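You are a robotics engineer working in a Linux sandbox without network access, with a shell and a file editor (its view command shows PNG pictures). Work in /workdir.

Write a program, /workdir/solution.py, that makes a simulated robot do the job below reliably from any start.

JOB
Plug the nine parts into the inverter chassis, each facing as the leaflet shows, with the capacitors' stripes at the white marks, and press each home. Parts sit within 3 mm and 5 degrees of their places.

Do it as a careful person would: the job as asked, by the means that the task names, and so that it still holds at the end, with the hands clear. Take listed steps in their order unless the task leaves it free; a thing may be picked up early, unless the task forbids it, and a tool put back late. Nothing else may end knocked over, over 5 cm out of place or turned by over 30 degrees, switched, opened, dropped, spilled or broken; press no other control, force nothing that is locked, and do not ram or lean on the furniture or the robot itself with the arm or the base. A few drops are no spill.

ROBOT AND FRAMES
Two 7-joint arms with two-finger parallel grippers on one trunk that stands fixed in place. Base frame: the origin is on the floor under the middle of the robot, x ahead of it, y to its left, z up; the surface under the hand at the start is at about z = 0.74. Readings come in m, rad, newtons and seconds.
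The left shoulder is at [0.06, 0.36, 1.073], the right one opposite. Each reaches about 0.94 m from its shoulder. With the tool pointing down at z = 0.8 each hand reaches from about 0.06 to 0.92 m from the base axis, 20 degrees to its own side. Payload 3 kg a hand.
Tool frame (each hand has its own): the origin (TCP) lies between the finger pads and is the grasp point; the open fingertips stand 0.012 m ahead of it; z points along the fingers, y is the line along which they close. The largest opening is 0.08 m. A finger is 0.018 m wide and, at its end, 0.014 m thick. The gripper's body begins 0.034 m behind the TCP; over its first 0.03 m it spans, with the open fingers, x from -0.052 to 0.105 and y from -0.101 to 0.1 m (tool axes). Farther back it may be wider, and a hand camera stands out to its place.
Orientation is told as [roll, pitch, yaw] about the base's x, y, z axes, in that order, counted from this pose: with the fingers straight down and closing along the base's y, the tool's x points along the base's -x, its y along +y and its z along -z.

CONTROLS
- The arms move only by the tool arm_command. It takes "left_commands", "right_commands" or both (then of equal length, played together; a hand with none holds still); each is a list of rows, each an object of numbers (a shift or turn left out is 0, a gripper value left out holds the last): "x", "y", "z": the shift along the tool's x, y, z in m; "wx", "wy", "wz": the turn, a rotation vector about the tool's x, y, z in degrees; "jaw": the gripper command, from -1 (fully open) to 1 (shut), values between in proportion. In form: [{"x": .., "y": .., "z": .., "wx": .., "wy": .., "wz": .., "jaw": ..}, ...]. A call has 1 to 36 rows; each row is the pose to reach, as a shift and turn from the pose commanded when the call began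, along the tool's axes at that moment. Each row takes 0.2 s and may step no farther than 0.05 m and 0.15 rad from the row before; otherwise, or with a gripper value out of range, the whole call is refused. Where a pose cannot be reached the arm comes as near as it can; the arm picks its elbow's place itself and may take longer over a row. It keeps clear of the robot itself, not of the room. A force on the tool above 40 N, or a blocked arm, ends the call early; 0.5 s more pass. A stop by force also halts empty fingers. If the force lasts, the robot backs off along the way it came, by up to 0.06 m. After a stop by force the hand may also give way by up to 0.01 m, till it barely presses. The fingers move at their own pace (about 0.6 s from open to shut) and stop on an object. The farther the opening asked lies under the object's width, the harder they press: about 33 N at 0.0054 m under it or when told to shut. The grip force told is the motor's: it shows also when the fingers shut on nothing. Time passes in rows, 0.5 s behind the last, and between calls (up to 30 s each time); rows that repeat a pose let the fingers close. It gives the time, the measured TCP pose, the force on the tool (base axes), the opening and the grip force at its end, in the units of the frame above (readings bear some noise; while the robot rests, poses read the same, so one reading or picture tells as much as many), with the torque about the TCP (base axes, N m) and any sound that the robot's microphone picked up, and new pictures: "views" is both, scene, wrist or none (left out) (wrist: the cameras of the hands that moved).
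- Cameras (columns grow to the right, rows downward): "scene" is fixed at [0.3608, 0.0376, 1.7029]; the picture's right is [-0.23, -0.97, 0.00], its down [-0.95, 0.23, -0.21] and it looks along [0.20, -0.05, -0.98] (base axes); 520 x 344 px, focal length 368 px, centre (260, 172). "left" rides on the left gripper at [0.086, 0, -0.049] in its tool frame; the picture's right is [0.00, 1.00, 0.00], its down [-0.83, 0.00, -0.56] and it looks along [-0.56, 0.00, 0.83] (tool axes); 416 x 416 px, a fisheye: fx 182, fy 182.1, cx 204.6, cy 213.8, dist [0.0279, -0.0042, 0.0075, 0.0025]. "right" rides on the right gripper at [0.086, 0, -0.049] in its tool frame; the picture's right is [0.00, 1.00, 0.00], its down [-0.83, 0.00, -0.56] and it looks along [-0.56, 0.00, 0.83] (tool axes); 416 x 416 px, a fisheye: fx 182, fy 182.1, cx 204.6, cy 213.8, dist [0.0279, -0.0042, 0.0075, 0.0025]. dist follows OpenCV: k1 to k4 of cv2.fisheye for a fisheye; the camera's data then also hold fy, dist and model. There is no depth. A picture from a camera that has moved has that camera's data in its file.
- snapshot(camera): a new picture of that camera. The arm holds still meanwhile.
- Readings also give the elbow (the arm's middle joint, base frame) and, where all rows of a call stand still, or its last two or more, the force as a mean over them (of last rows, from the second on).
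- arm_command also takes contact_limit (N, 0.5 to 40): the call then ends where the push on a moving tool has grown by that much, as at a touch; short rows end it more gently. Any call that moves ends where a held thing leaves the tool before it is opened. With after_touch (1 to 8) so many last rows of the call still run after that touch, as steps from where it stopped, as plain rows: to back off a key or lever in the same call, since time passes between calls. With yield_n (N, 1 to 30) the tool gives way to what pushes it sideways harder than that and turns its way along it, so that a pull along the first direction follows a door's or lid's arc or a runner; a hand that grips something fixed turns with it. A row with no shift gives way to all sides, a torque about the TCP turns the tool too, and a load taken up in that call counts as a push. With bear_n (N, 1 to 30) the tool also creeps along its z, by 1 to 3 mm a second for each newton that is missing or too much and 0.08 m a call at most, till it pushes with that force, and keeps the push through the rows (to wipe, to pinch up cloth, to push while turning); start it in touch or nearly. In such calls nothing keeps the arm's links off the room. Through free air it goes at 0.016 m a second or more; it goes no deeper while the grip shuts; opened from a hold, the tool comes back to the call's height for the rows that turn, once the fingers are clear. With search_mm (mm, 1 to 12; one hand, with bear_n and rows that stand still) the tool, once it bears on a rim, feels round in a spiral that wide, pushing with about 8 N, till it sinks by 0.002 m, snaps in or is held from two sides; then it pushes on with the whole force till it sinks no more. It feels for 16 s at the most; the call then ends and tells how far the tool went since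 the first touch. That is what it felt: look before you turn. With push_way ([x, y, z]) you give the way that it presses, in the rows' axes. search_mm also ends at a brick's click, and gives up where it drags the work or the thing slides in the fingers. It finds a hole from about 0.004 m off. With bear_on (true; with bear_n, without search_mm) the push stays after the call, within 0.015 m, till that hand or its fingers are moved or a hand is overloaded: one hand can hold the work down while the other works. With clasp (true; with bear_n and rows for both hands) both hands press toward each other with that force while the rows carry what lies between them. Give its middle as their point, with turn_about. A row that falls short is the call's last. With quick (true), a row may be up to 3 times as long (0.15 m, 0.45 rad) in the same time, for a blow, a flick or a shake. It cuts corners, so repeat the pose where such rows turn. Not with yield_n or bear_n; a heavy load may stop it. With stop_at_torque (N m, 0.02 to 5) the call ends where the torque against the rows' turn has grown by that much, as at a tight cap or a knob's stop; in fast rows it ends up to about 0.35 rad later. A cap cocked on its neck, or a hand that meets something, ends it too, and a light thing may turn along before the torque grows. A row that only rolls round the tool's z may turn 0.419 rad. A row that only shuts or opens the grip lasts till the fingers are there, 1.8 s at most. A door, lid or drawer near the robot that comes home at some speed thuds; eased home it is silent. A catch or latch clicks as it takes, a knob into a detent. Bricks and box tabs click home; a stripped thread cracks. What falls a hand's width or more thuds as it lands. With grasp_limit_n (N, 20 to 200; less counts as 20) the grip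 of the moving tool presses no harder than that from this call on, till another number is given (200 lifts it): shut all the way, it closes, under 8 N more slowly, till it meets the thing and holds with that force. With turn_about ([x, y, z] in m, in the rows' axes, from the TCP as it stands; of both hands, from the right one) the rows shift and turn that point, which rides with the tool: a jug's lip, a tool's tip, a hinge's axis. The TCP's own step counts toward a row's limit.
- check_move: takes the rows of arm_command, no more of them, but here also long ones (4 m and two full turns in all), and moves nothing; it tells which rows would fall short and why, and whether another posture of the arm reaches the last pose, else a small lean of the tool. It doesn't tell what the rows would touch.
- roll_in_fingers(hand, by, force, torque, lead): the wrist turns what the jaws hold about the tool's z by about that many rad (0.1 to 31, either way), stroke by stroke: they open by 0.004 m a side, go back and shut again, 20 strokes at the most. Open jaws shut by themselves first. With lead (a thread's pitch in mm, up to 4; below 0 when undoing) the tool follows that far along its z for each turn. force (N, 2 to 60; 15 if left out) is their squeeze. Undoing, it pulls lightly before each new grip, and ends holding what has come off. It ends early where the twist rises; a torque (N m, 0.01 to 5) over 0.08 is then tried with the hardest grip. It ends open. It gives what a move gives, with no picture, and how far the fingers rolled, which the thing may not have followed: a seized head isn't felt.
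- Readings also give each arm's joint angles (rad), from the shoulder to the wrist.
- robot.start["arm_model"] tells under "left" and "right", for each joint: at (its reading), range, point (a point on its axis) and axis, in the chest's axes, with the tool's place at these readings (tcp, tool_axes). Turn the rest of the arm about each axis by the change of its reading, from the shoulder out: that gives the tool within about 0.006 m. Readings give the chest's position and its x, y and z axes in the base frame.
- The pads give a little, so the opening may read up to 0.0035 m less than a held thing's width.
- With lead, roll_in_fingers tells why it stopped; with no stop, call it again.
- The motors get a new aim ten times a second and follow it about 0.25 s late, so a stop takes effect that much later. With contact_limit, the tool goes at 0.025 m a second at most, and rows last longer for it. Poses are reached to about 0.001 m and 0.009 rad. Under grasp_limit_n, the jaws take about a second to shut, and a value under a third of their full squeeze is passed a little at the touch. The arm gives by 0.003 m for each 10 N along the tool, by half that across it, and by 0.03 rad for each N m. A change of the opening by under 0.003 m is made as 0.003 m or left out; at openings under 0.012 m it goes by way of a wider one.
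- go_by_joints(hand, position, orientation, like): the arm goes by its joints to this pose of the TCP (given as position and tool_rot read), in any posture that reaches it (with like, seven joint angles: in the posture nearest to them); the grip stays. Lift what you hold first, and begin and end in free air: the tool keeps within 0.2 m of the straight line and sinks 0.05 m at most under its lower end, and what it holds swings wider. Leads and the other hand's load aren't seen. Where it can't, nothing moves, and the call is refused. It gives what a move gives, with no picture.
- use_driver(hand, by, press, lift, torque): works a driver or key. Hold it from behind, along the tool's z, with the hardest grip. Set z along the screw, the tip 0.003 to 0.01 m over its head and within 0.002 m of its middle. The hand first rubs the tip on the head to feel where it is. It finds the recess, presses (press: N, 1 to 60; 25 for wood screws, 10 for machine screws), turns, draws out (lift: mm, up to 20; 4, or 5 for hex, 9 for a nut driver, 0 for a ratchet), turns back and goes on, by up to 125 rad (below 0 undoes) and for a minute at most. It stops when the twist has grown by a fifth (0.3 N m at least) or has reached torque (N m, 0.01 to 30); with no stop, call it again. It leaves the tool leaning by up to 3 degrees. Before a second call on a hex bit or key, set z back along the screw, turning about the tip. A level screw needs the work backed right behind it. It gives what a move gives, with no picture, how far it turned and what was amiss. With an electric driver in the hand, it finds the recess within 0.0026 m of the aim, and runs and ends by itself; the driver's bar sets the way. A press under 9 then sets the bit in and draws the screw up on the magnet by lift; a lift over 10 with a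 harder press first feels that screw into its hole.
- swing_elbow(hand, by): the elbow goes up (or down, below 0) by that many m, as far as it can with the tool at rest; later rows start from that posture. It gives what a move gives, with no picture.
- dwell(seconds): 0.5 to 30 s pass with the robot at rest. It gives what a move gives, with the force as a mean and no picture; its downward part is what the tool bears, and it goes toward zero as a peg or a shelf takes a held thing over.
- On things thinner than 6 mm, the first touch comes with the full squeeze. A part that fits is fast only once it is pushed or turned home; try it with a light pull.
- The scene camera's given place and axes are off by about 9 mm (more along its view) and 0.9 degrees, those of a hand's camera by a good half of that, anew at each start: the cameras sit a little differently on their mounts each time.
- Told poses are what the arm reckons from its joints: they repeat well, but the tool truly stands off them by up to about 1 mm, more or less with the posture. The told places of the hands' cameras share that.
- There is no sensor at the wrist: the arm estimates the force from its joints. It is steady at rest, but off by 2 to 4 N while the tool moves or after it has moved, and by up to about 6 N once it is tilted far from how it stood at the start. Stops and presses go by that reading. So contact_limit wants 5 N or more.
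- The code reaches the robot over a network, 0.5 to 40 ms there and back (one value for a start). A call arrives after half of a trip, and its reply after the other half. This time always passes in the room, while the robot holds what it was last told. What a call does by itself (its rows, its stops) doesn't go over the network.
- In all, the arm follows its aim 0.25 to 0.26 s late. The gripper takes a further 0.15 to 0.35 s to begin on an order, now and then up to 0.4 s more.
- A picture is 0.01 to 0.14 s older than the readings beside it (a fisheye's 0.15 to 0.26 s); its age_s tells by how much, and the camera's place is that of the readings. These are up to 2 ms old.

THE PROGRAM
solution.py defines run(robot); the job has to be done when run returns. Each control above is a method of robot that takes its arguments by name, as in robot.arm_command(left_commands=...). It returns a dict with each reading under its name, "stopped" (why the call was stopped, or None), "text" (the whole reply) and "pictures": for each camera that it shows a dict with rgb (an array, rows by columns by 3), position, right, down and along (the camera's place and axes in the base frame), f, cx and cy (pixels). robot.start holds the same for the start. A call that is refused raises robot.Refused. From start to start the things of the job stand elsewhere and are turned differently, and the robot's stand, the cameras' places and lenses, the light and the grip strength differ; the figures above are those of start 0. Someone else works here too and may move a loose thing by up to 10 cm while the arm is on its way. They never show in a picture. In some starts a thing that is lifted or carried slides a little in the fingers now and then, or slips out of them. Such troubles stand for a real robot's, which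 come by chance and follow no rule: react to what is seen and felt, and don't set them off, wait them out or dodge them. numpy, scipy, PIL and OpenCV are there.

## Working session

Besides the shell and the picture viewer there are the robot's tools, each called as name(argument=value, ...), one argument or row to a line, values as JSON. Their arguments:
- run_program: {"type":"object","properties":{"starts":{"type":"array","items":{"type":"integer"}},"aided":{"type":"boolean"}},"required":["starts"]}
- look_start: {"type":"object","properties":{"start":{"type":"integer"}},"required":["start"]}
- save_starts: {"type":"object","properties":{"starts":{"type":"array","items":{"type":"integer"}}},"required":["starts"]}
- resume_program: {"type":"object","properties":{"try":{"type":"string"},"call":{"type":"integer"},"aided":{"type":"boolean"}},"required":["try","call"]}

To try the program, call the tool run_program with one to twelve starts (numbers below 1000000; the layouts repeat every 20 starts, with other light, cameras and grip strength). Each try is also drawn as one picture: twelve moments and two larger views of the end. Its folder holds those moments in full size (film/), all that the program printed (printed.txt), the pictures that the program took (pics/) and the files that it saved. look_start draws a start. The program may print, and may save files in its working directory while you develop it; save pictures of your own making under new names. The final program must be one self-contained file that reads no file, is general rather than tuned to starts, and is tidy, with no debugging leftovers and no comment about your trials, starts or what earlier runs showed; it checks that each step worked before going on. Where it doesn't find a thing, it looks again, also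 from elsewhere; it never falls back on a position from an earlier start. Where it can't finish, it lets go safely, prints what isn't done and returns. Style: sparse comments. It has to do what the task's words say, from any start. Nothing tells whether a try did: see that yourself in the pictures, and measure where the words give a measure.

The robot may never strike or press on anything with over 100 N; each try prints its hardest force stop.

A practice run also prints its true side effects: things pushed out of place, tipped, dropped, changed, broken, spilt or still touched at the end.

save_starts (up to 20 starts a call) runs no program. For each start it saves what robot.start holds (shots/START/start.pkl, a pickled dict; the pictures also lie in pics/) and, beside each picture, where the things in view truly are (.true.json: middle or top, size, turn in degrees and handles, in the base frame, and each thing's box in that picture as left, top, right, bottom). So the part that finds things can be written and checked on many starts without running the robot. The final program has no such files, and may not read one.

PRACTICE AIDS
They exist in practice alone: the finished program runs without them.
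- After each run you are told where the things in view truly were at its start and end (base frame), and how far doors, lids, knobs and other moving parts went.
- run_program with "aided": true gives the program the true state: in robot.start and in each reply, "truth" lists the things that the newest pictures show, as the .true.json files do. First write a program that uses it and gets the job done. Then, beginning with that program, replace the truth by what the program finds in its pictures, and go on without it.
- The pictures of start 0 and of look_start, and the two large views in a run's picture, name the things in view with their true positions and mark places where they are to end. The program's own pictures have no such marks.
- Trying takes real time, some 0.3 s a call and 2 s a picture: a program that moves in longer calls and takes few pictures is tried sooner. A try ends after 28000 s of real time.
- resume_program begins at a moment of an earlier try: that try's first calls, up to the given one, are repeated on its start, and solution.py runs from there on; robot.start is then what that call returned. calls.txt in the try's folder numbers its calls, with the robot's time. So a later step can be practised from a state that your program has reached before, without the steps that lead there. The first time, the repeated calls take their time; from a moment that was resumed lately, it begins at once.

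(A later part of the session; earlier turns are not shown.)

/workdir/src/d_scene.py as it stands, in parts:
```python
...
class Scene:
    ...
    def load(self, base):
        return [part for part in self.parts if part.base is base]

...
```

```bash
cd /workdir && cat src/g_job.py src/z_dev.py; cat brief.py; cat dev.py
```

```text
# ---------------------------------------------------------------- the job

class Job:
    def __init__(self, robot):
        self.robot, self.scene = robot, Scene()
        self.arms = [Arm(robot, "left"), Arm(robot, "right")]

    def look(self, arm):
        view = arm.view(self.robot.snapshot(camera=arm.side)["pictures"][arm.side])
        keep(view, arm)  # DEV
        return view.balance(self.scene.bodies())

    def headroom(self, arm, relief, places, turns, opening):
        """How far the hand and what it holds stay above everything at these poses."""
        gaps = relief.clearance(places, turns, np.full(len(places), max(opening - 2 * SPARE, 0)))
        for part in self.scene.load(arm):
            points = part.seat(part.shape.skin(4 * MM)[0])
            gaps = np.minimum(gaps, relief.gaps(relief.wide, places[:, None] + points @ turns.transpose(0, 2, 1)))
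        return gaps

    def crossing(self, arm, start, goal, opening, relief):
        """Stations that lead up, across above everything and down to the goal."""
        places, turns = arm.route(start, goal, 8 * MM, 0.07)
        level = (places[:, 2] - self.headroom(arm, relief, places, turns, opening)).max() + 0.018
        return [pose.shifted(UP * (level - pose.p[2])) for pose in (start, goal) if level > pose.p[2] + MM] + [goal]

    def above(self, arm, pose, opening, relief):
        """The pose drawn back, square to the fingers' closing line, till it is clear of everything."""
        way = unit(UP - pose.R[2, 1] * pose.R[:, 1])
        for _ in range(3):
            pose = pose.shifted(way * max(0.02 - self.headroom(arm, relief, pose.p[None], pose.R[None], opening)[0], 0))
        return pose

    def give_way(self, arm):
        for other in self.arms:
            if other is not arm and np.linalg.norm(other.pose.p - other.rest_pose.p) > 0.02:
                self.travel(other, other.rest_pose)

    def travel(self, arm, goal, opening=None):
        """Brings the hand to the goal, or as far above it as keeps it clear of everything."""
        if goal is not arm.rest_pose:
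            self.give_way(arm)
        relief, room = self.scene.relief(*self.scene.load(arm)), opening or arm.width
        arm.move(self.crossing(arm, arm.pose, self.above(arm, goal, room, relief), room, relief), opening, 6 * MM)

    def nearest_arm(self, place):
        return min(self.arms, key=lambda arm: np.linalg.norm(place - arm.shoulder))

    def circle_over(self, arm, place, rolls=(-115, 0, 115)):
        """Pictures from several sides, with the hand over a place."""
        offset = place - arm.shoulder
        offset[:2] *= min(1, 0.74 / np.linalg.norm(offset[:2]))
        if arm.posture(arm.pose.p, arm.pose.R)[2] > 0:
            rolls = rolls[::-1]
        views = []
        for roll in rolls:
            self.travel(arm, arm.facing(arm.shoulder + offset, roll), None if self.scene.load(arm) else WIDE_OPEN)
            views.append(self.look(arm))
        return views

    def calibrate(self, arm):
        """Finds how the hand's camera sits on its mount, from views of the chassis."""
        scene, chassis = self.scene, self.scene.chassis
        views = self.circle_over(arm, chassis.pose.p + 0.10 * UP, (-135, -45, 45, 135))
        leaning = arm.facing(chassis.pose.p + 0.075 * UP, 90 * np.sign(arm.posture(arm.pose.p, arm.pose.R)[2]))
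        self.travel(arm, leaning @ Pose(R=about("y", 22)))
        views.append(self.look(arm))
        chassis.put(scene.match_base(chassis, views[1:4:2], chassis.pose.p)[1])
        scene.calibrate(views)
        return views

    def survey(self):
        scene = self.scene
        views = [arm.view(self.robot.start["pictures"][arm.side]).balance(scene.bodies()) for arm in self.arms]
        for view, arm in zip(views, self.arms):  # DEV
            keep(view, arm, self.robot.start["pictures"][arm.side]["rgb"])  # DEV
        scene.chassis.put(scene.match_base(scene.chassis, views, scene.base_seeds(scene.chassis, views)[0])[1])
        for arm in self.arms:
            views += self.calibrate(arm)
        for _ in scene.trays:
            missing = [tray for tray in scene.trays if not tray.known]
            centre = scene.base_seeds(missing[0], views[:2] + views[2::3])[0]
            close = self.circle_over(self.nearest_arm(centre), centre + 0.11 * UP)
            matches = [scene.match_base(tray, close, centre) for tray in missing]
            note("trays", [(t.name, round(m[0])) for t, m in zip(missing, matches)])  # DEV
            best = np.argmax([score for score, _ in matches])
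            missing[best].put(matches[best][1])
            scene.track_base(missing[best], close, (5, 3, 2, 1.5))
            views += close
            for part in scene.load(missing[best]):
                presence = scene.presence(part, part.pose, close)
                note("nest", part.name, presence)  # DEV
                if presence < 0.3:
                    part.base = part.seat = None
        scene.map_clutter(views)
        for part in scene.parts:
            if not part.known:
                self.examine(part, views[:2] + views[-6:])

    def examine(self, part, views):
        """Looks closely at the likeliest places of a part in the views; true if it is at one of them."""
        scene = self.scene
        centres = scene.seeds(views, [part.colour], scene.relief().exact[2::4, 2::4] + 8 * MM, 6 * MM, 4)
        note("seeds", part.name, centres)  # DEV
        for score, pose in sorted((scene.match_part(part, views, centre) for centre in centres), key=lambda m: -m[0]):
            if scene.presence(part, pose, views) < 0.2:
                continue
            part.put(pose)
            close = self.circle_over(self.nearest_arm(part.centre), part.centre + 0.055 * UP)
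            part.put(scene.match_part(part, close, part.centre)[1])
            if scene.track_part(part, close, spreads(1, 3)):
                note("found", part.name, part.centre, part.pose.yaw, part.pose.tilt)  # DEV
                return True
            part.base = part.seat = None
        return False

    def review(self, place):
        """Looks round a place again and finds what has moved."""
        scene = self.scene
        arm = ([arm for arm in self.arms if scene.load(arm)] + [self.nearest_arm(place)])[0]
        views = self.circle_over(arm, np.r_[place[:2], 0.92])
        for base in [scene.chassis] + scene.trays:
            if not base.known or np.linalg.norm(base.pose.p[:2] - place[:2]) < 0.22 and not scene.track_base(base, views):
                base.seat = None
                for centre in scene.base_seeds(base, views):
                    base.put(scene.match_base(base, views, centre)[1])
                    if not scene.track_base(base, views, (5, 3, 2, 1.5)):
                        base.seat = None
        for part in scene.parts:
            if part.known and part.base is not arm and scene.presence(part, part.pose, views) < -0.4:
                part.base = part.seat = None
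        for part in scene.parts:
            if not part.known and not scene.load(arm):
                self.examine(part, views)

    def choose(self, part):
        relief = self.scene.relief(part)
        if part.base in self.arms:
            grasp = part.seat.inverse()
            grasps = Grasps(grasp.p[None], grasp.R[None], np.array([part.width]), np.zeros(1))
        else:
            grasps = all_grasps(part.kind).clear_at(part.pose, relief)
        for plan in itertools.islice(plans(self.scene, self.arms, part, grasps, relief), 16):
            pick, place = part.pose @ plan.grasp, plan.goal @ plan.grasp
            stations = [] if part.base in self.arms else [pick.shifted(0.08 * UP), pick, pick.shifted(0.1 * UP)]
            self.give_way(plan.arm)
            note("plan", part.name, plan.arm.side, plan.cost, plan.grasp.p, 180 - pick.tilt, 180 - place.tilt, plan.width * 1000, plan.base and plan.base.name, plan.goal.p, plan.goal.tilt)  # DEV
            if plan.arm.can_follow(stations + [place.shifted(0.07 * UP), place]):
                return plan
        raise Trouble("no way to take it and bring it on")

    def fetch(self, part):
        """Takes a part in the fingers; gives the plan that it was taken for."""
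        scene = self.scene
        for _ in range(3):
            plan, before = self.choose(part), part.pose
            arm = plan.arm
            self.travel(arm, part.pose @ plan.grasp, plan.width + 2 * SPARE)
            views = [self.look(arm)]
            if part.base is not None and not scene.track_base(part.base, views):
                raise Trouble(f"the {part.base.name} has moved")
            spread = spreads((1.5, 1.5, 0.4), (0.5, 0.5, 3))
            if not scene.track_part(part, views, spread, np.eye(3)):
                raise Trouble("it isn't where it was")
            if np.linalg.norm(before.p - part.pose.p) < 3 * MM:
                break
        target = part.pose @ plan.grasp
        arm.move([self.above(arm, target, arm.width, scene.relief()), target], within=1.2 * MM, contact_limit=12)
        arm.set_jaws(0)
        note("grip", arm.width * 1000, target.twist_to(arm.pose), arm.reading("wrist_force"))  # DEV
        if abs(arm.width + 0.5 * MM - plan.width) > 2 * MM:
            raise Trouble("the fingers didn't close on it as planned")
        part.base, part.seat = arm, plan.grasp.nudged(target.twist_to(arm.pose) * (1, 0, 1, 0, 1, 0)).inverse()
        part.width = arm.width
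        return plan

    def deliver(self, part, plan):
        scene, arm = self.scene, part.base
        for _ in range(3):
            self.travel(arm, plan.goal @ part.seat.inverse())
            view = self.look(arm)
            if plan.base is not None and not scene.track_base(plan.base, [view]):
                raise Trouble(f"the {plan.base.name} has moved")
            scene.track_held(part, view)
            slide = plan.grasp.twist_to(part.seat.inverse())
            if np.linalg.norm(slide[:3]) < 2.5 * MM and np.linalg.norm(slide[3:]) < 0.07:
                break
            plan = self.choose(part)
        target = plan.goal @ part.seat.inverse()
        if plan.base is None:
            arm.move([target.shifted(8 * MM * UP), target], within=1.2 * MM, contact_limit=10)
        else:
            self.plug(part, plan, target)
        part.put(part.pose if plan.base is None else plan.goal, plan.base)
        arm.set_jaws(part.width + 2 * SPARE)
        arm.move([self.above(arm, arm.pose, arm.width, scene.relief())], within=6 * MM)
        views = [self.look(arm)]
        if plan.base is not None:
            scene.track_base(plan.base, views)
        if not scene.track_part(part, views, spreads(1.5, 2)):
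            raise Trouble("it didn't stay as it was put")

    def plug(self, part, plan, target):
        arm = part.base
        arm.move([target.shifted(13 * MM * UP)], within=MM, contact_limit=12)
        snapped = arm.press(27 if plan.base is self.scene.chassis else 9, search_mm=4)
        offset = plan.goal.local(part.pose.p)
        note("plug", part.name, snapped, plan.goal.twist_to(part.pose))  # DEV
        if np.linalg.norm(arm.reading("wrist_force")) > 6:
            arm.press(1)
        if not snapped and (offset[2] > 2 * MM or plan.base is self.scene.chassis):
            raise Trouble("it didn't go in")

    def is_home(self, part):
        if not part.known or part.base is not self.scene.chassis:
            return False
        offset = part.socket.twist_to(part.seat)
        return np.linalg.norm(offset[:3]) < 2.5 * MM and np.linalg.norm(offset[3:]) < np.radians(4.5)

    def regroup(self, part):
        """After a mishap: gets the hands clear and looks at how things stand."""
        scene, place = self.scene, None
        for arm in self.arms:
            for held in scene.load(arm):
                if arm.width < held.width - 3 * MM:
                    held.base = held.seat = None
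                    place = arm.pose.p
            if arm.pose.p[2] < 0.9:
                if not scene.load(arm):
                    arm.set_jaws(min(arm.width + 2 * SPARE, WIDE_OPEN))
                arm.move([arm.pose.shifted(0.04 * UP)], within=6 * MM)
                place = arm.pose.p
        self.review(place if place is not None else part.pose.p if part.known else scene.chassis.pose.p)

    def install(self, part):
        for _ in range(8):
            if self.is_home(part):
                return
            try:
                if not part.known:
                    raise Trouble("it isn't in sight")
                self.deliver(part, self.choose(part) if part.base in self.arms else self.fetch(part))
            except Trouble as trouble:
                print(f"{part.name}: {trouble}")
                note("TROUBLE", part.name, trouble)  # DEV
                self.regroup(part)


def run(robot):
    job = Job(robot)
    try:
        job.survey()
        for part in job.scene.parts:
            job.install(part)
        for arm in job.arms:
            job.travel(arm, arm.rest_pose)
        print("home:", [job.is_home(part) for part in job.scene.parts])
    finally:
        dump(job)  # DEV


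import pickle, time
KEPT, NOTES = [], []


def fmt(x):
    if isinstance(x, np.ndarray):
        if x.shape == (6,):
            return "[%.1f %.1f %.1f | %.2f %.2f %.2f]" % (*(x[:3] * 1000), *np.degrees(x[3:]))
        return str(np.round(x, 4).tolist())
    if isinstance(x, (float, np.floating)):
        return "%.2f" % x
    return str(x)


def note(*what):
    NOTES.append("%6.1f v%d " % (time.process_time(), len(KEPT) - 1) + " ".join(fmt(x) for x in what))
    if "QUIET" not in globals():
        with open("notes.txt", "a") as f:
            f.write(NOTES[-1] + "\n")


def keep(view, arm, rgb=None):
    KEPT.append(dict(side=arm.side, rgb=np.uint8(view.rgb) if rgb is None else rgb, position=view.told.p,
                     right=view.told.R[:, 0], down=view.told.R[:, 1], along=view.told.R[:, 2], f=view.focal[0],
                     fy=view.focal[1], cx=view.middle[0], cy=view.middle[1], dist=view.bend, width=arm.width,
                     tool=(arm.pose.p, arm.pose.R), joints=arm.reading("joint angles"), t=arm.reply.get("t"),
                     state=state_of(JOBS[-1])))


def state_of(job):
    return {t.name: (getattr(t.base, "name", getattr(t.base, "side", None)), t.seat and (t.seat.p, t.seat.R))
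            for t in [job.scene.chassis] + job.scene.trays + job.scene.parts}


def dump(job):
    pickle.dump(dict(views=KEPT, mounts={a.side: a.mount for a in job.arms}, state=state_of(job),
                     clutter=job.scene.clutter), open("log.pkl", "wb"))


JOBS = []
_init = Job.__init__


def _new_init(self, robot):
    JOBS.append(self)
    _init(self, robot)


Job.__init__ = _new_init
import sys,glob,re
for r in sys.argv[1:]:
    for d in sorted(glob.glob(f'/workdir/runs/{r}*')):
        print('==',d.split('/')[-1])
        try: lines=open(d+'/notes.txt').read().splitlines()
        except Exception as e: print(e); continue
        for l in lines:
            w=l.split(); k=w[2]; show=False
            nums=[float(x) for x in re.findall(r'-?\d+\.\d+',' '.join(w[3:]))]
            if k in('TROUBLE','miss','refused','found','calibrate','EVENT'): show=True
            elif k=='check': show='every row' not in l
            elif k=='plan': show=' chassis ' not in l or nums[0]>5
            elif k=='press': show='snap' not in l
            elif k=='plug': show='True' not in l or max(map(abs,nums[:3]))>2 or max(map(abs,nums[3:6]))>2.5
            elif k=='nest': show=-0.7<nums[0]<0.55
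            elif k=='held': show=nums[0]<0.65 or max(map(abs,nums[1:4]))>2 or abs(nums[5])>3.5
            elif k=='track':
                if 'chassis' in l or 'tray' in l: show=nums[0]<0.48 or (max(map(abs,nums[1:4]))>2.6)
                else: show=nums[0]+nums[1]<1.15 or max(map(abs,nums[2:5]))>2.2 or max(map(abs,nums[5:8]))>4
            if show: print(l[7:200])
import glob,pickle,json,time,os,sys
exec(''.join(open(f).read() for f in sorted(glob.glob('/workdir/src/[a-z]_*.py'))))
from lib import save
def truth_of(n):
    T={}
    for c in('scene','left','right'):
        for t in json.load(open(f'/workdir/shots/{n}/pics/000_{c}.true.json'))['things']: T[(t['name'],tuple(t['centre']))]=t
    return list(T.values())
def overlay(v,sh,pose,others,size=350,pad=1.15,gamma=.7):
    e=Edges(v,sh,pose,others,1.5); px=v.project(pose(e.points)); al=v.project(pose(sh.corners)); c=(al.min(0)+al.max(0))/2; h=np.ptp(al,axis=0).max()/2*pad; s=size/2/h
    M=np.array([[s,0,size/2-s*c[0]],[0,s,size/2-s*c[1]]]); im=cv2.warpAffine(v.rgb,M,(size,size),flags=cv2.INTER_CUBIC)
    im=np.clip(255*(np.maximum(im,0)/np.percentile(im,99.5))**gamma,0,255).astype(np.uint8)
    for p in px@M[:,:2].T+M[:,2]: cv2.circle(im,(int(round(p[0])),int(round(p[1]))),1 if size>500 else 0,(0,255,255),-1)
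    return im
def sheet(path,ims,cols):
    ims=list(ims)
    while len(ims)%cols: ims.append(np.zeros_like(ims[0]))
    save(path,np.vstack([np.hstack(ims[r:r+cols]) for r in range(0,len(ims),cols)]))
wrap=lambda a:(a+180)%360-180
QUIET=True
def load_run(name):
    d=glob.glob(f'/workdir/runs/{name}*')[0]; L=pickle.load(open(d+'/log.pkl','rb')); L['dir']=d; return L
def scene_of(state,tool=None,L=None):
    sc=Scene(); T={t.name:t for t in [sc.chassis]+sc.trays+sc.parts}
    for n,(b,seat) in state.items():
        T[n].seat=seat and Pose(*seat); T[n].base=T.get(b)
        if b in('left','right'): T[n].seat=Pose(*tool)@T[n].seat
    if L is not None: sc.clutter=L['clutter']
    sc.T=T; return sc
def view_of(L,k,sc=None):
    c=L['views'][k]; v=View(c,L['mounts'][c['side']].copy(),(Shape(fingers(c['width'],1.5)+PALM),Pose(*c['tool'])))
    return v.balance((sc or scene_of(c['state'],c['tool'])).bodies())
```

```bash
cd /workdir && sed -n 1,22p src/d_scene.py; cat t10.py; cat o1.txt | tail -30; ls runs
```

```text
# ---------------------------------------------------------------- what stands where

AREA_CORNER, AREA_SIZE, CELL = np.array([0.14, -0.8]), np.array([0.96, 1.7]), 4 * MM
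GRID = AREA_CORNER + (np.indices((AREA_SIZE / CELL).round().astype(int)).transpose(1, 2, 0) + 0.5) * CELL


def outline_points(prisms, step):
    ends = Shape(prisms).ends
    return np.concatenate([np.linspace(a, b, int(np.linalg.norm(b - a) / step) + 2) for a, b in ends])


# One finger, with the strip that its tip sweeps as it closes.
FINGER_POINTS = np.unique(outline_points(fingers(0)[:2] + block(0, 0, 18, 10, 11.9, 12, HAND), 3 * MM).round(4), axis=0)
HOUSING_POINTS = np.r_[outline_points(HOUSING.prisms, 12 * MM), HOUSING.skin(14 * MM)[0]]
HOUSING_POINTS = HOUSING_POINTS[(HOUSING_POINTS[:, 2] > -0.07) | (np.arange(len(HOUSING_POINTS)) % 4 == 0)]


class Relief:
    """The height of everything on the table, by the millimetre."""

exec(open('/workdir/dev.py').read())
import re
rng=np.random.default_rng(0); B=[];P=[];Hd=[]
def nums(): return [float(x) for x in re.findall(r'-?\d+\.\d+',NOTES[-1][8:])][:2]
for r in sys.argv[1:]:
    L=load_run(r); lines=open(L['dir']+'/notes.txt').read().splitlines()
    for i,l in enumerate(lines[:-1]):
        w=l.split(); k=int(w[1][1:])
        nxt=lines[i+1].split()[2]
        if w[2]=='track' and nxt=='grip' or w[2]=='held':
            c=L['views'][k]; sc=scene_of(c['state'],c['tool']); v=view_of(L,k,sc)
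            name=[n for n in sc.T if n in l][0]; p=sc.T[name]
            base=sc.chassis if w[2]=='held' else p.base
            def trial(t,f,out):
                p0=t.pose; row=[]
                for d in(0,4,8,15,40,90):
                    a=rng.random()*6.28; t.put(p0.shifted(d*MM*np.array([np.cos(a),np.sin(a),0]))@flat(0,0,0,rng.normal()*d*.2),t.base)
                    ok=f()
                    if d==0: ref=t.pose
                    row.append((ok,*nums(),np.linalg.norm(t.pose.p-ref.p)*1000))
                t.put(ref,t.base); out.append((t.name,row))
            if base is not None: trial(base,lambda:sc.track_base(base,[v]),B)
            if w[2]=='track': trial(p,lambda:sc.track_part(p,[v],spreads((1.5,1.5,.4),(.5,.5,3))),P)
            else:
                p.base=type('A',(Arm,),{'pose':Pose(*c['tool']),'__init__':lambda s:None})(); p.seat=Pose(*c['state'][name][1]); sc.track_held(p,v); Hd.append(NOTES[-1][15:])
for X in(B,P):
    R=np.array([r for n,r in X],float); o=np.argsort(R[:,0,1]+R[:,0,2])[:5]; print('right: fails',int((R[:,0,0]==0).sum()),'of',len(R),[(X[i][0][-9:],*np.round(R[i,0,1:3],2).tolist()) for i in o],'min support',np.round(np.sort(R[:,0,1])[:4],2))
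    for j,d in enumerate((4,8,15,40,90)):
        r=R[:,j+1]; bad=np.flatnonzero((r[:,0]>0)&(r[:,3]>2.2)); print(' ',d,'rejected',int((r[:,0]==0).sum()),'wrongly accepted',len(bad),[(X[i][0][-7:],*np.round(r[i,1:],2).tolist()) for i in bad[:6]])
for h in sorted(Hd): print(h[:h.index(']')+1],h[h.rindex('['):])
right: fails 0 of 33 [('chassis', 0.54, 0.71), ('chassis', 0.63, 0.73), ('chassis', 0.68, 0.71), ('chassis', 0.62, 0.78), ('chassis', 0.52, 0.9)] min support [0.52 0.53 0.54 0.56]
  4 rejected 0 wrongly accepted 1 [('le tray', 0.48, 1.0, 4.08)]
  8 rejected 0 wrongly accepted 0 []
  15 rejected 0 wrongly accepted 0 []
  40 rejected 0 wrongly accepted 0 []
  90 rejected 30 wrongly accepted 0 []
right: fails 0 of 18 [('iver card', 0.63, 0.4), ('iver card', 0.7, 0.34), ('fuse', 0.66, 0.73), ('nal block', 0.52, 0.92), ('fuse', 0.73, 0.74)] min support [0.52 0.55 0.63 0.63]
  4 rejected 0 wrongly accepted 1 [('fuse', 0.44, 0.84, 11.59)]
  8 rejected 0 wrongly accepted 2 [('fuse', 0.44, 0.84, 11.78), ('fuse', 0.42, 0.83, 11.68)]
  15 rejected 0 wrongly accepted 1 [('er card', 0.53, 0.44, 8.26)]
  40 rejected 17 wrongly accepted 0 []
  90 rejected 18 wrongly accepted 0 []
 control module 0.61 [-0.1 0.3 0.0 | -0.07 -0.24 0.17] [610.0 520.0 190.0 | 9.74 29.79 29.22]
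 control module 0.65 [0.2 0.5 0.2 | 0.15 -0.40 0.11] [650.0 560.0 210.0 | 9.17 33.23 20.05]
 first capacitor 0.64 [0.0 0.9 -0.5 | 0.25 -0.91 -0.27] [640.0 400.0 150.0 | 2.86 13.75 4.58]
 first capacitor 0.64 [0.5 -0.5 -0.4 | -0.10 -0.94 -0.13] [640.0 540.0 190.0 | 2.86 16.04 14.32]
 first driver card 0.63 [0.2 0.1 -0.5 | 0.17 -0.50 0.22] [630.0 550.0 250.0 | 13.18 26.36 26.93]
 first driver card 0.80 [0.4 -0.1 -0.1 | -0.21 -0.52 0.09] [800.0 720.0 500.0 | 30.37 26.36 26.93]
 fuse 0.76 [-0.0 -0.2 0.1 | -0.00 -1.68 0.06] [760.0 680.0 210.0 | 20.05 12.61 20.05]
 fuse 0.83 [-0.8 0.5 -0.2 | 0.00 0.23 0.24] [830.0 750.0 200.0 | 18.33 10.89 4.58]
 green terminal block 0.76 [-0.7 0.5 -0.0 | -0.01 1.31 0.11] [760.0 680.0 320.0 | 17.19 28.07 38.96]
 green terminal block 0.83 [-0.8 0.6 0.4 | 0.10 2.17 0.10] [830.0 750.0 370.0 | 20.63 40.11 17.19]
 orange terminal block 0.62 [-0.9 0.0 -0.7 | 0.01 0.64 -0.06] [620.0 590.0 200.0 | 18.91 30.37 32.09]
 orange terminal block 0.86 [0.1 0.2 -0.1 | 0.14 -0.33 0.14] [860.0 780.0 100.0 | 22.35 15.47 23.49]
 relay 0.71 [0.6 -0.4 -0.5 | -0.16 -1.57 0.10] [710.0 630.0 240.0 | 21.77 34.38 18.33]
 relay 0.88 [-0.1 0.8 -0.8 | 0.12 -1.33 0.05] [880.0 370.0 320.0 | 18.33 25.21 36.10]
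 second capacitor 0.64 [0.5 -0.4 0.1 | -0.15 -0.64 -0.33] [640.0 560.0 160.0 | 6.30 30.37 17.76]
 second capacitor 0.66 [0.1 1.0 -0.5 | 0.50 -0.89 -0.19] [660.0 580.0 130.0 | -0.57 33.23 18.33]
 second driver card 0.67 [0.5 0.4 -0.4 | 0.15 -0.90 0.25] [670.0 580.0 310.0 | 16.04 21.20 21.20]
 second driver card 0.69 [0.7 0.2 0.1 | 0.21 -1.47 -0.15] [690.0 640.0 480.0 | 27.50 32.66 25.21]
002_start6
003_start0
004_start0
005_start13
006_start13
007_start13
008_start1
009_start1
010_start13
011_start21
011_start23
011_start24
011_start31
012_start13
013_start13
```

```bash
cd /workdir && python3 - <<'E'
import pickle
s=pickle.load(open('shots/0/start.pkl','rb'))
for k,v in s.items():
    if k not in('pictures',): print(k, repr(v)[:1800])
E
cat runs/013*/notes.txt | head -120
```

```text
stopped None
text 't: 0.0\nleft_position: [0.5023, 0.2472, 1.0324]\nleft_tool_rot: [0.0, 0.0, -0.002]\nleft_wrist_force: [0.0, 0.0, 0.0]\nleft_moment: [0.0, 0.0, 0.0]\nleft_width: 0.08\nleft_finger_force: 0.0\nleft_joint angles: [0.113, -0.229, 0.133, 2.428, 0.037, 0.941, 0.22]\nleft_elbow: [0.067, 0.3481, 1.399]\nright_position: [0.613, -0.2408, 1.0133]\nright_tool_rot: [0.0, 0.0, -0.002]\nright_wrist_force: [0.0, 0.0, 0.0]\nright_moment: [0.0, 0.0, 0.0]\nright_width: 0.08\nright_finger_force: 0.1\nright_joint angles: [0.126, 0.115, 0.089, 2.08, -0.012, 0.948, 0.222]\nright_elbow: [0.1762, -0.3381, 1.3782]\nchest position: [0.0001, -0.0001, 1.0729]\nchest axes: [[1.0, -0.0004, 0.0], [0.0004, 1.0, 0.0], [0.0, 0.0, 1.0]]'
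t 0.0
left_position [0.5023, 0.2472, 1.0324]
left_tool_rot [0.0, 0.0, -0.002]
left_wrist_force [0.0, 0.0, 0.0]
left_moment [0.0, 0.0, 0.0]
left_width 0.08
left_finger_force 0.0
left_joint angles [0.113, -0.229, 0.133, 2.428, 0.037, 0.941, 0.22]
left_elbow [0.067, 0.3481, 1.399]
right_position [0.613, -0.2408, 1.0133]
right_tool_rot [0.0, 0.0, -0.002]
right_wrist_force [0.0, 0.0, 0.0]
right_moment [0.0, 0.0, 0.0]
right_width 0.08
right_finger_force 0.1
right_joint angles [0.126, 0.115, 0.089, 2.08, -0.012, 0.948, 0.222]
right_elbow [0.1762, -0.3381, 1.3782]
chest position [0.0001, -0.0001, 1.0729]
chest axes [[1.0, -0.0004, 0.0], [0.0004, 1.0, 0.0], [0.0, 0.0, 1.0]]
arm_model {'left': {'at': [0.1138, -0.22777, 0.1323, 2.42793, 0.03683, 0.94021, 0.22044], 'range': [[-2.86234, 2.86234], [-1.72788, 1.72788], [-2.86234, 2.86234], [0.10472, 3.03687], [-2.86234, 2.86234], [-0.57596, 3.12414], [-3.64774, 2.07694]], 'point': [[0.06, 0.36, 0.0], [0.06, 0.36, 0.0], [-0.0109, 0.3681, 0.3078], [0.067, 0.3482, 0.3263], [0.4163, 0.2667, 0.1664], [0.4163, 0.2667, 0.1664], [0.5022, 0.2474, 0.0593]], 'axis': [[0.0, 0.0, -1.0], [0.1135, 0.9935, 0.0], [0.2244, -0.0256, -0.9742], [0.2401, 0.9703, 0.0298], [-0.7879, 0.1769, 0.5899], [0.2191, 0.9757, 0.0], [0.0003, -0.0001, 1.0]], 'slides': [False, False, False, False, False, False, False], 'tcp': [0.5022, 0.2474, -0.0407], 'tool_axes': [[-1.0, 0.0005, 0.0003], [0.0005, 1.0, 0.0001], [-0.0003, 0.0001, -1.0]]}, 'right': {'at': [0.12584, 0.11432, 0.08866, 2.08043, -0.01187, 0.94684, 0.22183], 'range': [[-2.86234, 2.86234], [-1.72788, 1.72788], [-2.86234, 2.86234], [0.10472, 3.03687], [-2.86234, 2.86234], [-0.57596, 3.12414], [-3.64774, 2.07694]], 'point': [[0.06, -0.36, 0.0], [0.06, -0.36, 0.0], [0.0958, -0.3555, 0.3139], [0.1758, -0.338, 0.3046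], [0.5272, -0.26, 0.1473], [0.5272, -0.26, 0.1473], [0.6131, -0.2406, 0.0404]], 'axis': [[0.0, 0.0, 1.0], [-0.1256, 0.9921, 0.0], [0.1132, 0.0143, 0.9935], [-0.2124, 0.9771, 0.0101], [0.7921, 0.1782, -0.5838], [-0.2192, 0.9757, 0.0005], [0.0003, 0.0005, -1.0]], 'slides': [False, False, False, False, False, False, False], 'tcp': [0.6131, -0.2406, -0.0596], 'tool_axes': [[-1.0, 0.001, -0.0003], [0.001, 1.0, 0.0005], [0.0003, 0.0005, -1.0]]}}cat: 'runs/013*/notes.txt': No such file or directory
```

```bash
cd /workdir && ls runs/011_start21 runs/011_start21/film; cat runs/011_start21/notes.txt | cut -c1-220 | head -150; cat runs/011_start21/calls.txt | tail -5
```

```text
runs/011_start21:
calls.txt
film
film.png
log.pkl
notes.txt
pics
printed.txt
solution.py

runs/011_start21/film:
00_0s.png
01_28s.png
02_64s.png
03_98s.png
04_144s.png
05_183s.png
06_238s.png
07_301s.png
08_376s.png
09_446s.png
10_565s.png
11_686s.png
   1.9 v6 calibrate left 0.56 [5.0 0.9 12.8 | 0.21 -0.87 0.58] [0.6146, 0.152, 0.7797] 21.20
   3.1 v11 calibrate right 0.76 [3.4 3.7 -6.2 | 0.00 0.55 0.07] [0.6159, 0.152, 0.7798] 22.34
   4.2 v14 trays [('capacitor tray', 277948), ('module tray', 187241)]
   4.3 v14 track capacitor tray 0.69 [-0.8 -1.3 0.6 | -0.17 -0.30 -0.12]
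   4.4 v14 nest fuse 0.96
   4.4 v14 nest green terminal block -0.99
   4.4 v14 nest first capacitor 0.87
   4.4 v14 nest second capacitor 0.95
   5.2 v17 trays [('module tray', 206672)]
   5.4 v17 track module tray 0.73 [-2.9 0.5 -0.5 | -0.06 -0.16 -0.07]
   5.4 v17 nest orange terminal block 0.98
   5.4 v17 nest control module -0.88
   5.4 v17 nest first driver card 0.86
   5.5 v17 nest second driver card 0.85
   5.5 v17 nest relay 1.00
   6.6 v17 seeds green terminal block [[0.49, 0.314, 0.748], [0.81, 0.394, 0.768], [0.798, 0.43, 0.768], [0.882, 0.05, 0.748]]
   7.1 v17 match green terminal block [(6346, 103, 90), (6349, 96, 90), (5794, -78, 90), (6356, 91, 90), (4015, 178, 170), (5783, -91, 90), (3720, -2, 171), (4018, 176, 172)]
   7.6 v17 match green terminal block [(468, -163, 104), (436, -170, 78), (418, 164, 11), (381, -88, 91), (466, 57, 72), (284, 141, 100), (421, -124, 100), (323, 82, 96)]
   8.0 v17 match green terminal block [(151, 136, 162), (154, 20, 104), (202, 75, 88), (205, -134, 103), (187, -1, 167), (151, -179, 168), (183, 140, 86), (216, 4, 153)]
   8.5 v17 match green terminal block [(90, -115, 79), (81, 65, 78), (56, 176, 67), (36, -161, 112), (42, -46, 71), (71, -53, 88), (100, -68, 104), (-155, -66, 108)]
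   9.3 v20 match green terminal block [(13294, 64, 90), (13284, 62, 90), (11714, -138, 90), (7324, -170, 169), (7794, 5, 165), (11741, -135, 90), (7930, -175, 176), (5754, -8, 168)]
   9.3 v20 track green terminal block 0.73 0.99 [-0.0 -0.0 0.0 | -0.03 0.02 0.03]
   9.3 v20 found green terminal block [0.497, 0.3145, 0.7507] 63.34 89.67
   9.8 v20 seeds control module [[0.57, -0.014, 0.7528], [0.554, -0.042, 0.7528], [0.79, -0.166, 0.768], [0.802, -0.222, 0.768]]
  10.8 v20 match control module [(9480, -124, 43), (9468, -124, 43), (5421, 56, 44), (5006, 56, 52), (5322, 57, 49), (7977, -123, 45), (3973, -135, 51), (5414, 56, 45)]
  11.9 v20 match control module [(9443, -124, 43), (9465, -124, 43), (9430, -124, 44), (5373, 56, 44), (5362, 56, 44), (9442, -124, 44), (5384, 56, 44), (4121, 57, 63)]
  12.8 v20 match control module [(2841, -115, 76), (2238, 99, 99), (2786, 85, 47), (1983, -101, 25), (2112, 96, 82), (2252, 87, 46), (2493, 87, 94), (2560, 75, 66)]
  13.7 v20 match control module [(1071, 60, 65), (974, 29, 59), (928, 86, 76), (317, 91, 166), (855, -128, 103), (646, 89, 115), (511, -87, 161), (608, -108, 162)]
  15.1 v23 match control module [(13797, -125, 43), (13784, -125, 43), (13297, -125, 43), (13840, -125, 43), (13798, -125, 43), (7557, 55, 42), (7804, 55, 43), (4806, -123, 92)]
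  15.2 v23 track control module 0.62 0.92 [-0.0 0.0 0.0 | 0.02 0.03 -0.01]
  15.2 v23 found control module [0.5576, -0.0315, 0.7565] -124.51 42.69
  15.4 v23 plan fuse left 2.38 [0.0, 0.0, 0.0095] 0.34 0.03 13.20 chassis [0.5516, 0.1191, 0.7911] 0.03
  15.4 v23 check 11 every row is in reach
  15.5 v24 track capacitor tray 0.82 [0.5 1.4 1.4 | 0.02 -0.13 0.24]
  15.5 v24 track fuse 0.55 0.70 [-1.2 -0.0 0.3 | -0.02 -0.34 0.07]
  15.5 v24 grip 12.50 [0.3 -0.2 0.8 | 0.11 -0.22 -0.22] [-1.0, -0.4, 0.8]
  15.7 v25 track chassis 0.63 [-1.6 0.4 0.4 | 0.01 -0.08 -0.61]
  15.7 v25 held fuse 0.86 1729 [-2.4 0.5 2.5 | 0.01 -0.36 0.23] 0.42 3778 [-6.6 0.1 -7.2 | -0.04 -46.61 0.10] 0.26 1592 [9.7 0.3 -1.9 | 0.02 39.15 0.07]
  15.8 v25 plan fuse left 0.58 [-0.0026, -0.0005, 0.0112] 0.42 0.06 12.50 chassis [0.5496, 0.1195, 0.7923] 0.08
  15.8 v25 check 2 every row is in reach
  15.8 v26 track chassis 0.62 [-0.2 -0.4 0.6 | -0.02 -0.04 -0.63]
  15.9 v26 held fuse 0.87 1682 [-0.5 0.1 0.4 | 0.00 0.09 0.29] 0.36 3942 [2.3 -0.3 -9.6 | -0.03 -48.20 0.06] 0.32 1817 [-0.1 0.2 -4.2 | 0.04 8.96 0.36]
  15.9 v26 miss [-0.2 0.7 -0.8 | 0.29 -0.10 0.21]
  15.9 v26 press 27 167.10 snap [-0.9, -0.4, 1.6] stopped in row 6 (left hand): it sank and bears again, or is held from two sides; the commanded pose is now the measured one
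  15.9 v26 plug fuse True [1.8 -0.1 -1.1 | -0.38 -1.34 0.78]
  16.0 v27 track chassis 0.64 [0.3 -0.1 0.7 | 0.05 -0.09 -0.06]
  16.1 v27 track fuse 0.75 0.99 [-0.3 -0.1 0.3 | -0.12 -0.42 -0.61]
  16.6 v27 plan green terminal block right 15.41 [0.0098, -0.0, 0.0304] 53.67 35.91 16.00 chassis [0.551, 0.0712, 0.7812] 0.10
  16.6 v27 check 16 every row is in reach
  16.7 v28 track green terminal block 0.58 0.98 [0.1 -1.0 -0.5 | -1.88 0.04 -0.02]
  16.7 v28 grip 15.00 [0.3 0.1 -0.0 | -0.03 0.22 -0.18] [0.8, 1.6, 0.8]
  16.8 v29 track chassis 0.50 [1.4 -0.1 0.1 | -0.19 -0.35 0.71]
  16.9 v29 held green terminal block 0.64 1796 [0.4 0.7 0.5 | 0.16 0.14 -0.03] 0.59 1833 [2.1 0.8 -1.2 | 0.14 0.51 -0.00] 0.37 1814 [-5.8 0.7 -2.3 | 0.03 44.21 -0.05]
  16.9 v29 press 27 200.60 snap [-1.0, -0.4, 0.8] stopped in row 6 (right hand): it sank and bears again, or is held from two sides; the commanded pose is now the measured one
  16.9 v29 plug green terminal block True [0.7 -1.0 1.3 | -0.08 1.04 0.92]
  17.0 v30 track chassis 0.59 [0.3 -0.3 -0.5 | -0.17 -0.07 0.54]
  17.0 v30 track green terminal block 0.82 0.98 [0.1 -0.1 0.0 | 0.30 -1.38 0.29]
  17.6 v30 plan orange terminal block left 3.47 [0.0, -0.0008, 0.0269] 15.95 15.83 32.50 chassis [0.6794, 0.2293, 0.7802] 0.18
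  17.6 v30 check 15 every row is in reach
  17.7 v31 track module tray 0.60 [-2.0 1.0 0.9 | 0.06 0.01 -0.74]
  17.7 v31 track orange terminal block 0.70 0.95 [0.4 0.2 -0.2 | 0.34 -0.14 -0.23]
  17.7 v31 grip 31.80 [0.2 -0.2 -0.6 | 0.34 -0.30 -0.13] [0.4, 1.5, 0.2]
  17.8 v32 track chassis 0.37 [-1.6 0.9 -0.5 | 0.30 0.23 -0.83]
  17.8 v32 TROUBLE orange terminal block the chassis has moved
  18.1 v35 track chassis 0.59 [-1.8 2.5 -1.0 | -0.07 0.14 -0.45]
  18.2 v35 track capacitor tray 0.70 [-1.9 1.9 -0.3 | 0.08 -0.07 -0.33]
  18.3 v35 plan orange terminal block left 0.98 [0.0, -0.0008, 0.0275] 0.26 15.63 31.80 chassis [0.6774, 0.2305, 0.7794] 0.16
  18.3 v35 check 6 every row is in reach
  18.4 v36 track chassis 0.76 [0.0 2.5 1.1 | -0.10 0.17 -0.50]
  18.5 v36 held orange terminal block 0.86 6097 [-0.1 -0.4 -0.2 | -0.19 -0.84 0.03] 0.78 6099 [1.0 -0.3 -0.7 | -0.13 -1.39 0.07] 0.77 5665 [-2.4 -0.3 -3.9 | -0.25 38.64 0.00]
  18.5 v36 press 27 257.60 snap [-0.9, -0.9, 0.8] stopped in row 6 (left hand): it sank and bears again, or is held from two sides; the commanded pose is now the measured one
  18.5 v36 plug orange terminal block True [0.4 -1.0 0.2 | -0.05 -0.13 0.35]
  18.6 v37 track chassis 0.77 [0.1 0.0 1.1 | -0.01 0.17 0.02]
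  18.6 v37 track orange terminal block 0.77 0.99 [0.3 0.7 1.0 | 1.31 0.39 -0.16]
  19.0 v37 plan control module left 12.81 [0.0, 0.0062, 0.021] 5.53 48.00 56.00 None [0.398, 0.03, 0.74] 0.00
  19.0 v37 check 11 every row is in reach
  19.0 v38 track control module 0.60 0.88 [-0.1 -1.3 1.4 | -0.50 1.01 0.43]
  19.0 v38 grip 55.00 [-0.0 0.3 -0.5 | 0.22 -0.01 0.08] [-0.3, 0.6, 0.2]
  19.2 v39 held control module 0.84 14706 [2.3 0.1 -1.8 | 0.69 -4.88 0.51] 0.64 14894 [1.7 0.2 -3.1 | 0.22 2.48 0.20] 0.49 11242 [8.4 0.0 1.5 | 0.56 -42.54 -0.22]
  19.2 v39 plan control module left 12.96 [0.0001, 0.0066, 0.0184] 48.01 9.41 55.00 None [0.3938, 0.0267, 0.7423] 43.49
  19.2 v39 check 4 every row is in reach
  19.4 v40 held control module 0.86 14264 [0.5 -0.2 0.1 | 0.17 -0.30 0.62] 0.78 14259 [0.5 -0.2 0.1 | 0.18 -0.32 0.63] 0.61 13730 [-1.6 -0.3 0.2 | -0.59 34.81 0.37]
  19.4 v40 TROUBLE control module the left arm stopped in row 4 (left hand): the force on the tool changed by as much as was asked; the commanded pose now lies on the row's line, as far along as the tool got
  19.6 v43 plan control module left 12.97 [-0.0001, 0.007, 0.0181] 0.00 9.72 55.00 None [0.3938, 0.0267, 0.7423] 43.49
  19.6 v43 check 7 every row is in reach
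  19.8 v44 held control module 0.81 15192 [-1.7 -0.3 1.9 | -0.96 0.64 0.12] 0.78 14307 [0.3 -0.0 1.3 | -0.74 -4.64 0.25] 0.56 12870 [4.8 0.0 0.6 | -0.14 -18.91 0.37]
  19.9 v44 plan control module left 11.27 [-0.0003, 0.0074, 0.0206] 9.63 52.51 55.00 None [0.398, 0.034, 0.74] 0.00
  19.9 v44 check 4 every row is in reach
  20.0 v45 held control module 0.80 14060 [-1.1 -0.4 1.2 | -0.21 -0.55 0.01] 0.42 12629 [6.5 0.5 -1.5 | 0.37 -16.21 0.01] 0.53 13117 [1.3 0.2 -2.0 | -0.05 11.01 0.19]
  20.0 v45 miss [-1.3 -0.8 0.7 | 0.05 -0.07 0.05]
  20.0 v45 miss [-1.0 -0.7 0.9 | 0.16 -0.07 0.05]
  20.0 v45 miss [-0.3 -0.7 1.0 | 0.06 0.16 -0.25]
  20.1 v46 track control module 0.74 0.99 [0.6 0.4 0.2 | -0.05 -0.65 0.33]
  20.5 v46 plan control module left 1.72 [0.0, -0.0, 0.0276] 0.82 0.17 21.80 chassis [0.6235, 0.1061, 0.7818] 0.17
  20.5 v46 check 14 every row is in reach
  20.6 v47 track control module 0.86 1.00 [0.5 -0.6 0.0 | -0.12 1.26 -0.49]
  20.6 v47 grip 21.00 [0.4 -0.2 0.4 | -0.11 -0.07 -0.08] [-0.7, 0.4, 0.9]
  20.7 v48 track chassis 0.34 [0.5 -0.2 -2.2 | -0.30 0.01 0.50]
  20.7 v48 TROUBLE control module the chassis has moved
  21.0 v51 track chassis 0.51 [2.1 -1.8 -1.0 | 0.08 -0.21 0.63]
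  21.0 v51 track module tray 0.58 [2.7 -3.1 -0.3 | 0.03 -0.16 -0.52]
  21.2 v51 plan control module left 0.66 [0.0004, -0.0, 0.0272] 0.16 0.16 21.00 chassis [0.6267, 0.1053, 0.7796] 0.23
  21.2 v51 check 9 every row is in reach
  21.3 v52 track chassis 0.44 [1.1 -0.6 -0.6 | -0.52 0.00 -0.15]
  21.4 v52 held control module 0.72 7486 [-0.5 0.6 -0.1 | 0.61 -0.73 -0.18] 0.65 7438 [-1.0 0.4 0.4 | 0.11 2.64 0.33] 0.38 2855 [-4.2 -0.2 -5.6 | 0.03 35.01 -0.06]
  21.4 v52 press 27 356.50 snap [0.0, 1.0, 1.8] stopped in row 6 (left hand): it sank and bears again, or is held from two sides; the commanded pose is now the measured one
  21.4 v52 plug control module True [0.4 -1.4 1.5 | 0.21 0.83 0.21]
  21.5 v53 track chassis 0.74 [0.5 -1.0 0.4 | -0.06 -0.11 -0.52]
  21.5 v53 track control module 0.82 0.95 [-0.5 0.0 0.9 | -0.12 0.79 -0.52]
  22.0 v53 plan first driver card left 2.18 [-0.0023, -0.0006, 0.0415] 0.16 0.13 10.90 chassis [0.6257, 0.1548, 0.7811] 0.13
  22.0 v53 check 11 every row is in reach
  22.1 v54 track module tray 0.77 [-2.5 1.4 0.8 | 0.18 0.04 0.09]
  22.1 v54 track first driver card 0.67 0.80 [-0.5 -0.3 0.2 | -0.49 0.18 -0.29]
  22.5 v54 plan first driver card left 2.18 [-0.0023, -0.0006, 0.0415] 0.39 0.13 10.90 chassis [0.6257, 0.1548, 0.7811] 0.13
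  22.5 v54 check 9 every row is in reach
  22.6 v55 track module tray 0.77 [-0.1 -0.5 1.0 | 0.16 0.03 0.00]
  22.6 v55 track first driver card 0.58 0.46 [-0.4 0.1 0.3 | 0.06 -0.01 0.59]
  22.6 v55 grip 10.40 [-0.6 -0.2 -0.7 | 0.24 0.09 0.02] [0.6, 0.9, 0.6]
  22.7 v56 track chassis 0.39 [-0.7 1.0 0.0 | 0.01 0.04 -0.05]
  22.7 v56 TROUBLE first driver card the chassis has moved
  23.0 v59 track chassis 0.53 [-1.7 0.5 -1.6 | -0.08 0.25 -0.05]
  23.1 v59 plan first driver card left 0.63 [-0.0016, -0.0006, 0.0422] 0.33 0.35 10.40 chassis [0.6239, 0.1547, 0.7791] 0.26
  23.1 v59 check 9 every row is in reach
  23.2 v60 track chassis 0.67 [-1.8 0.5 0.5 | -0.05 -0.06 0.04]
  23.3 v60 held first driver card 0.81 1605 [0.4 0.7 -1.0 | 0.05 -1.53 0.96] 0.48 1626 [3.2 1.0 -4.2 | 0.14 -25.41 0.26] 0.61 1325 [3.4 0.9 -6.4 | -0.08 16.06 0.15]
  23.3 v60 press 27 400.20 snap [-0.3, 1.8, 2.0] stopped in row 6 (left hand): it sank and bears again, or is held from two sides; the commanded pose is now the measured one
  23.3 v60 plug first driver card True [0.1 -0.2 2.3 | 0.40 -1.03 0.31]
  23.4 v61 track chassis 0.73 [-0.2 -0.2 0.6 | 0.01 -0.03 -0.01]
  23.4 v61 track first driver card 0.77 0.97 [0.5 -0.8 1.4 | -0.25 -0.19 -0.32]
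  23.4 v61 TROUBLE second driver card it isn't in sight
  23.6 v64 track chassis 0.55 [1.1 -0.1 -1.6 | -0.17 -0.02 -0.10]
  23.9 v64 seeds second driver card [[0.81, 0.506, 0.768], [0.81, 0.546, 0.768], [0.95, 0.062, 0.748], [0.294, 0.638, 0.748]]
  24.6 v64 match second driver card [(256, -4, 60), (258, 0, 68), (258, -25, 71), (278, 165, 92), (263, 173, 90), (312, 89, 82), (257, 138, 92), (154, 139, 14)]
  25.2 v64 match second driver card [(311, 148, 59), (221, 138, 19), (302, -173, 68), (256, 118, 77), (142, 164, 12), (310, -173, 66), (238, 97, 78), (255, 22, 88)]
  25.9 v64 match second driver card [(51, -173, 101), (125, -94, 3), (50, -55, 96), (30, -101, 5), (107, 3, 105), (92, -137, 88), (93, -109, 91), (68, -71, 84)]
  26.5 v64 match second driver card [(240, -139, 90), (277, -150, 165), (233, -111, 171), (197, -146, 91), (214, 143, 104), (191, 158, 109), (193, -140, 151), (193, 59, 19)]
  27.4 v67 match second driver card [(6529, -83, 85), (8407, 95, 96), (8085, -173, 88), (7163, 147, 97), (8179, 143, 148), (8134, 84, 92), (7670, 109, 162), (6555, 26, 171)]
  27.5 v67 track second driver card 0.08 1.00 [-0.3 -0.6 -0.0 | -0.63 0.34 -0.19]
  28.5 v70 match second driver card [(8912, 119, 163), (11549, 179, 168), (10956, 179, 168), (8884, 107, 174), (11828, 2, 86), (6676, 40, 159), (10791, 173, 104), (7508, -173, 174)]
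  28.6 v70 track second driver card 0.20 0.93 [0.4 -0.1 0.0 | -0.17 0.44 1.17]
  29.3 v73 match second driver card [(0, -93, 0), (0, 21, 0), (0, 87, 0), (0, -159, 0), (-502, -15, 88), (-808, 4, 122), (-1256, -166, 113), (-1230, 144, 85)]
  29.3 v73 track second driver card 0.00 0.00 [0.0 0.0 0.0 | 0.00 0.00 0.00]
  30.4 v76 match second driver card [(1060, -78, 91), (790, -104, 84), (585, 62, 80), (612, -96, 71), (357, 119, 82), (621, 155, 84), (520, 166, 79), (502, -14, 88)]
  30.5 v76 track second driver card 0.26 0.88 [-0.2 -0.2 0.2 | -0.55 1.21 0.06]
  30.5 v76 TROUBLE second driver card it isn't in sight
  30.8 v79 track chassis 0.52 [0.9 2.7 -1.6 | 0.10 -0.03 0.36]
  31.2 v79 seeds second driver card [[0.598, -0.142, 0.7543], [0.91, 0.07, 0.748], [1.098, -0.218, 0.748], [0.278, -0.446, 0.7952]]
  32.4 v79 match second driver card [(501, -92, 3), (288, -98, 83), (-6, 89, 48), (-30, 78, 22), (116, 87, 147), (68, -93, 165), (83, 48, 112), (-2, 28, 110)]
  33.5 v79 match second driver card [(758, 0, 107), (832, -52, 74), (834, -75, 66), (875, -116, 22), (782, -33, 124), (756, -86, 26), (662, 30, 150), (670, 156, 104)]
  34.4 v79 match second driver card [(99, -167, 101), (69, -101, 101), (119, -6, 86), (63, -142, 97), (73, -18, 77), (57, 39, 72), (78, -32, 88), (60, -68, 87)]
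317 680.1 s arm_command
318 681.4 s arm_command
319 681.5 s snapshot
320 685.0 s arm_command
321 686.2 s arm_command
```

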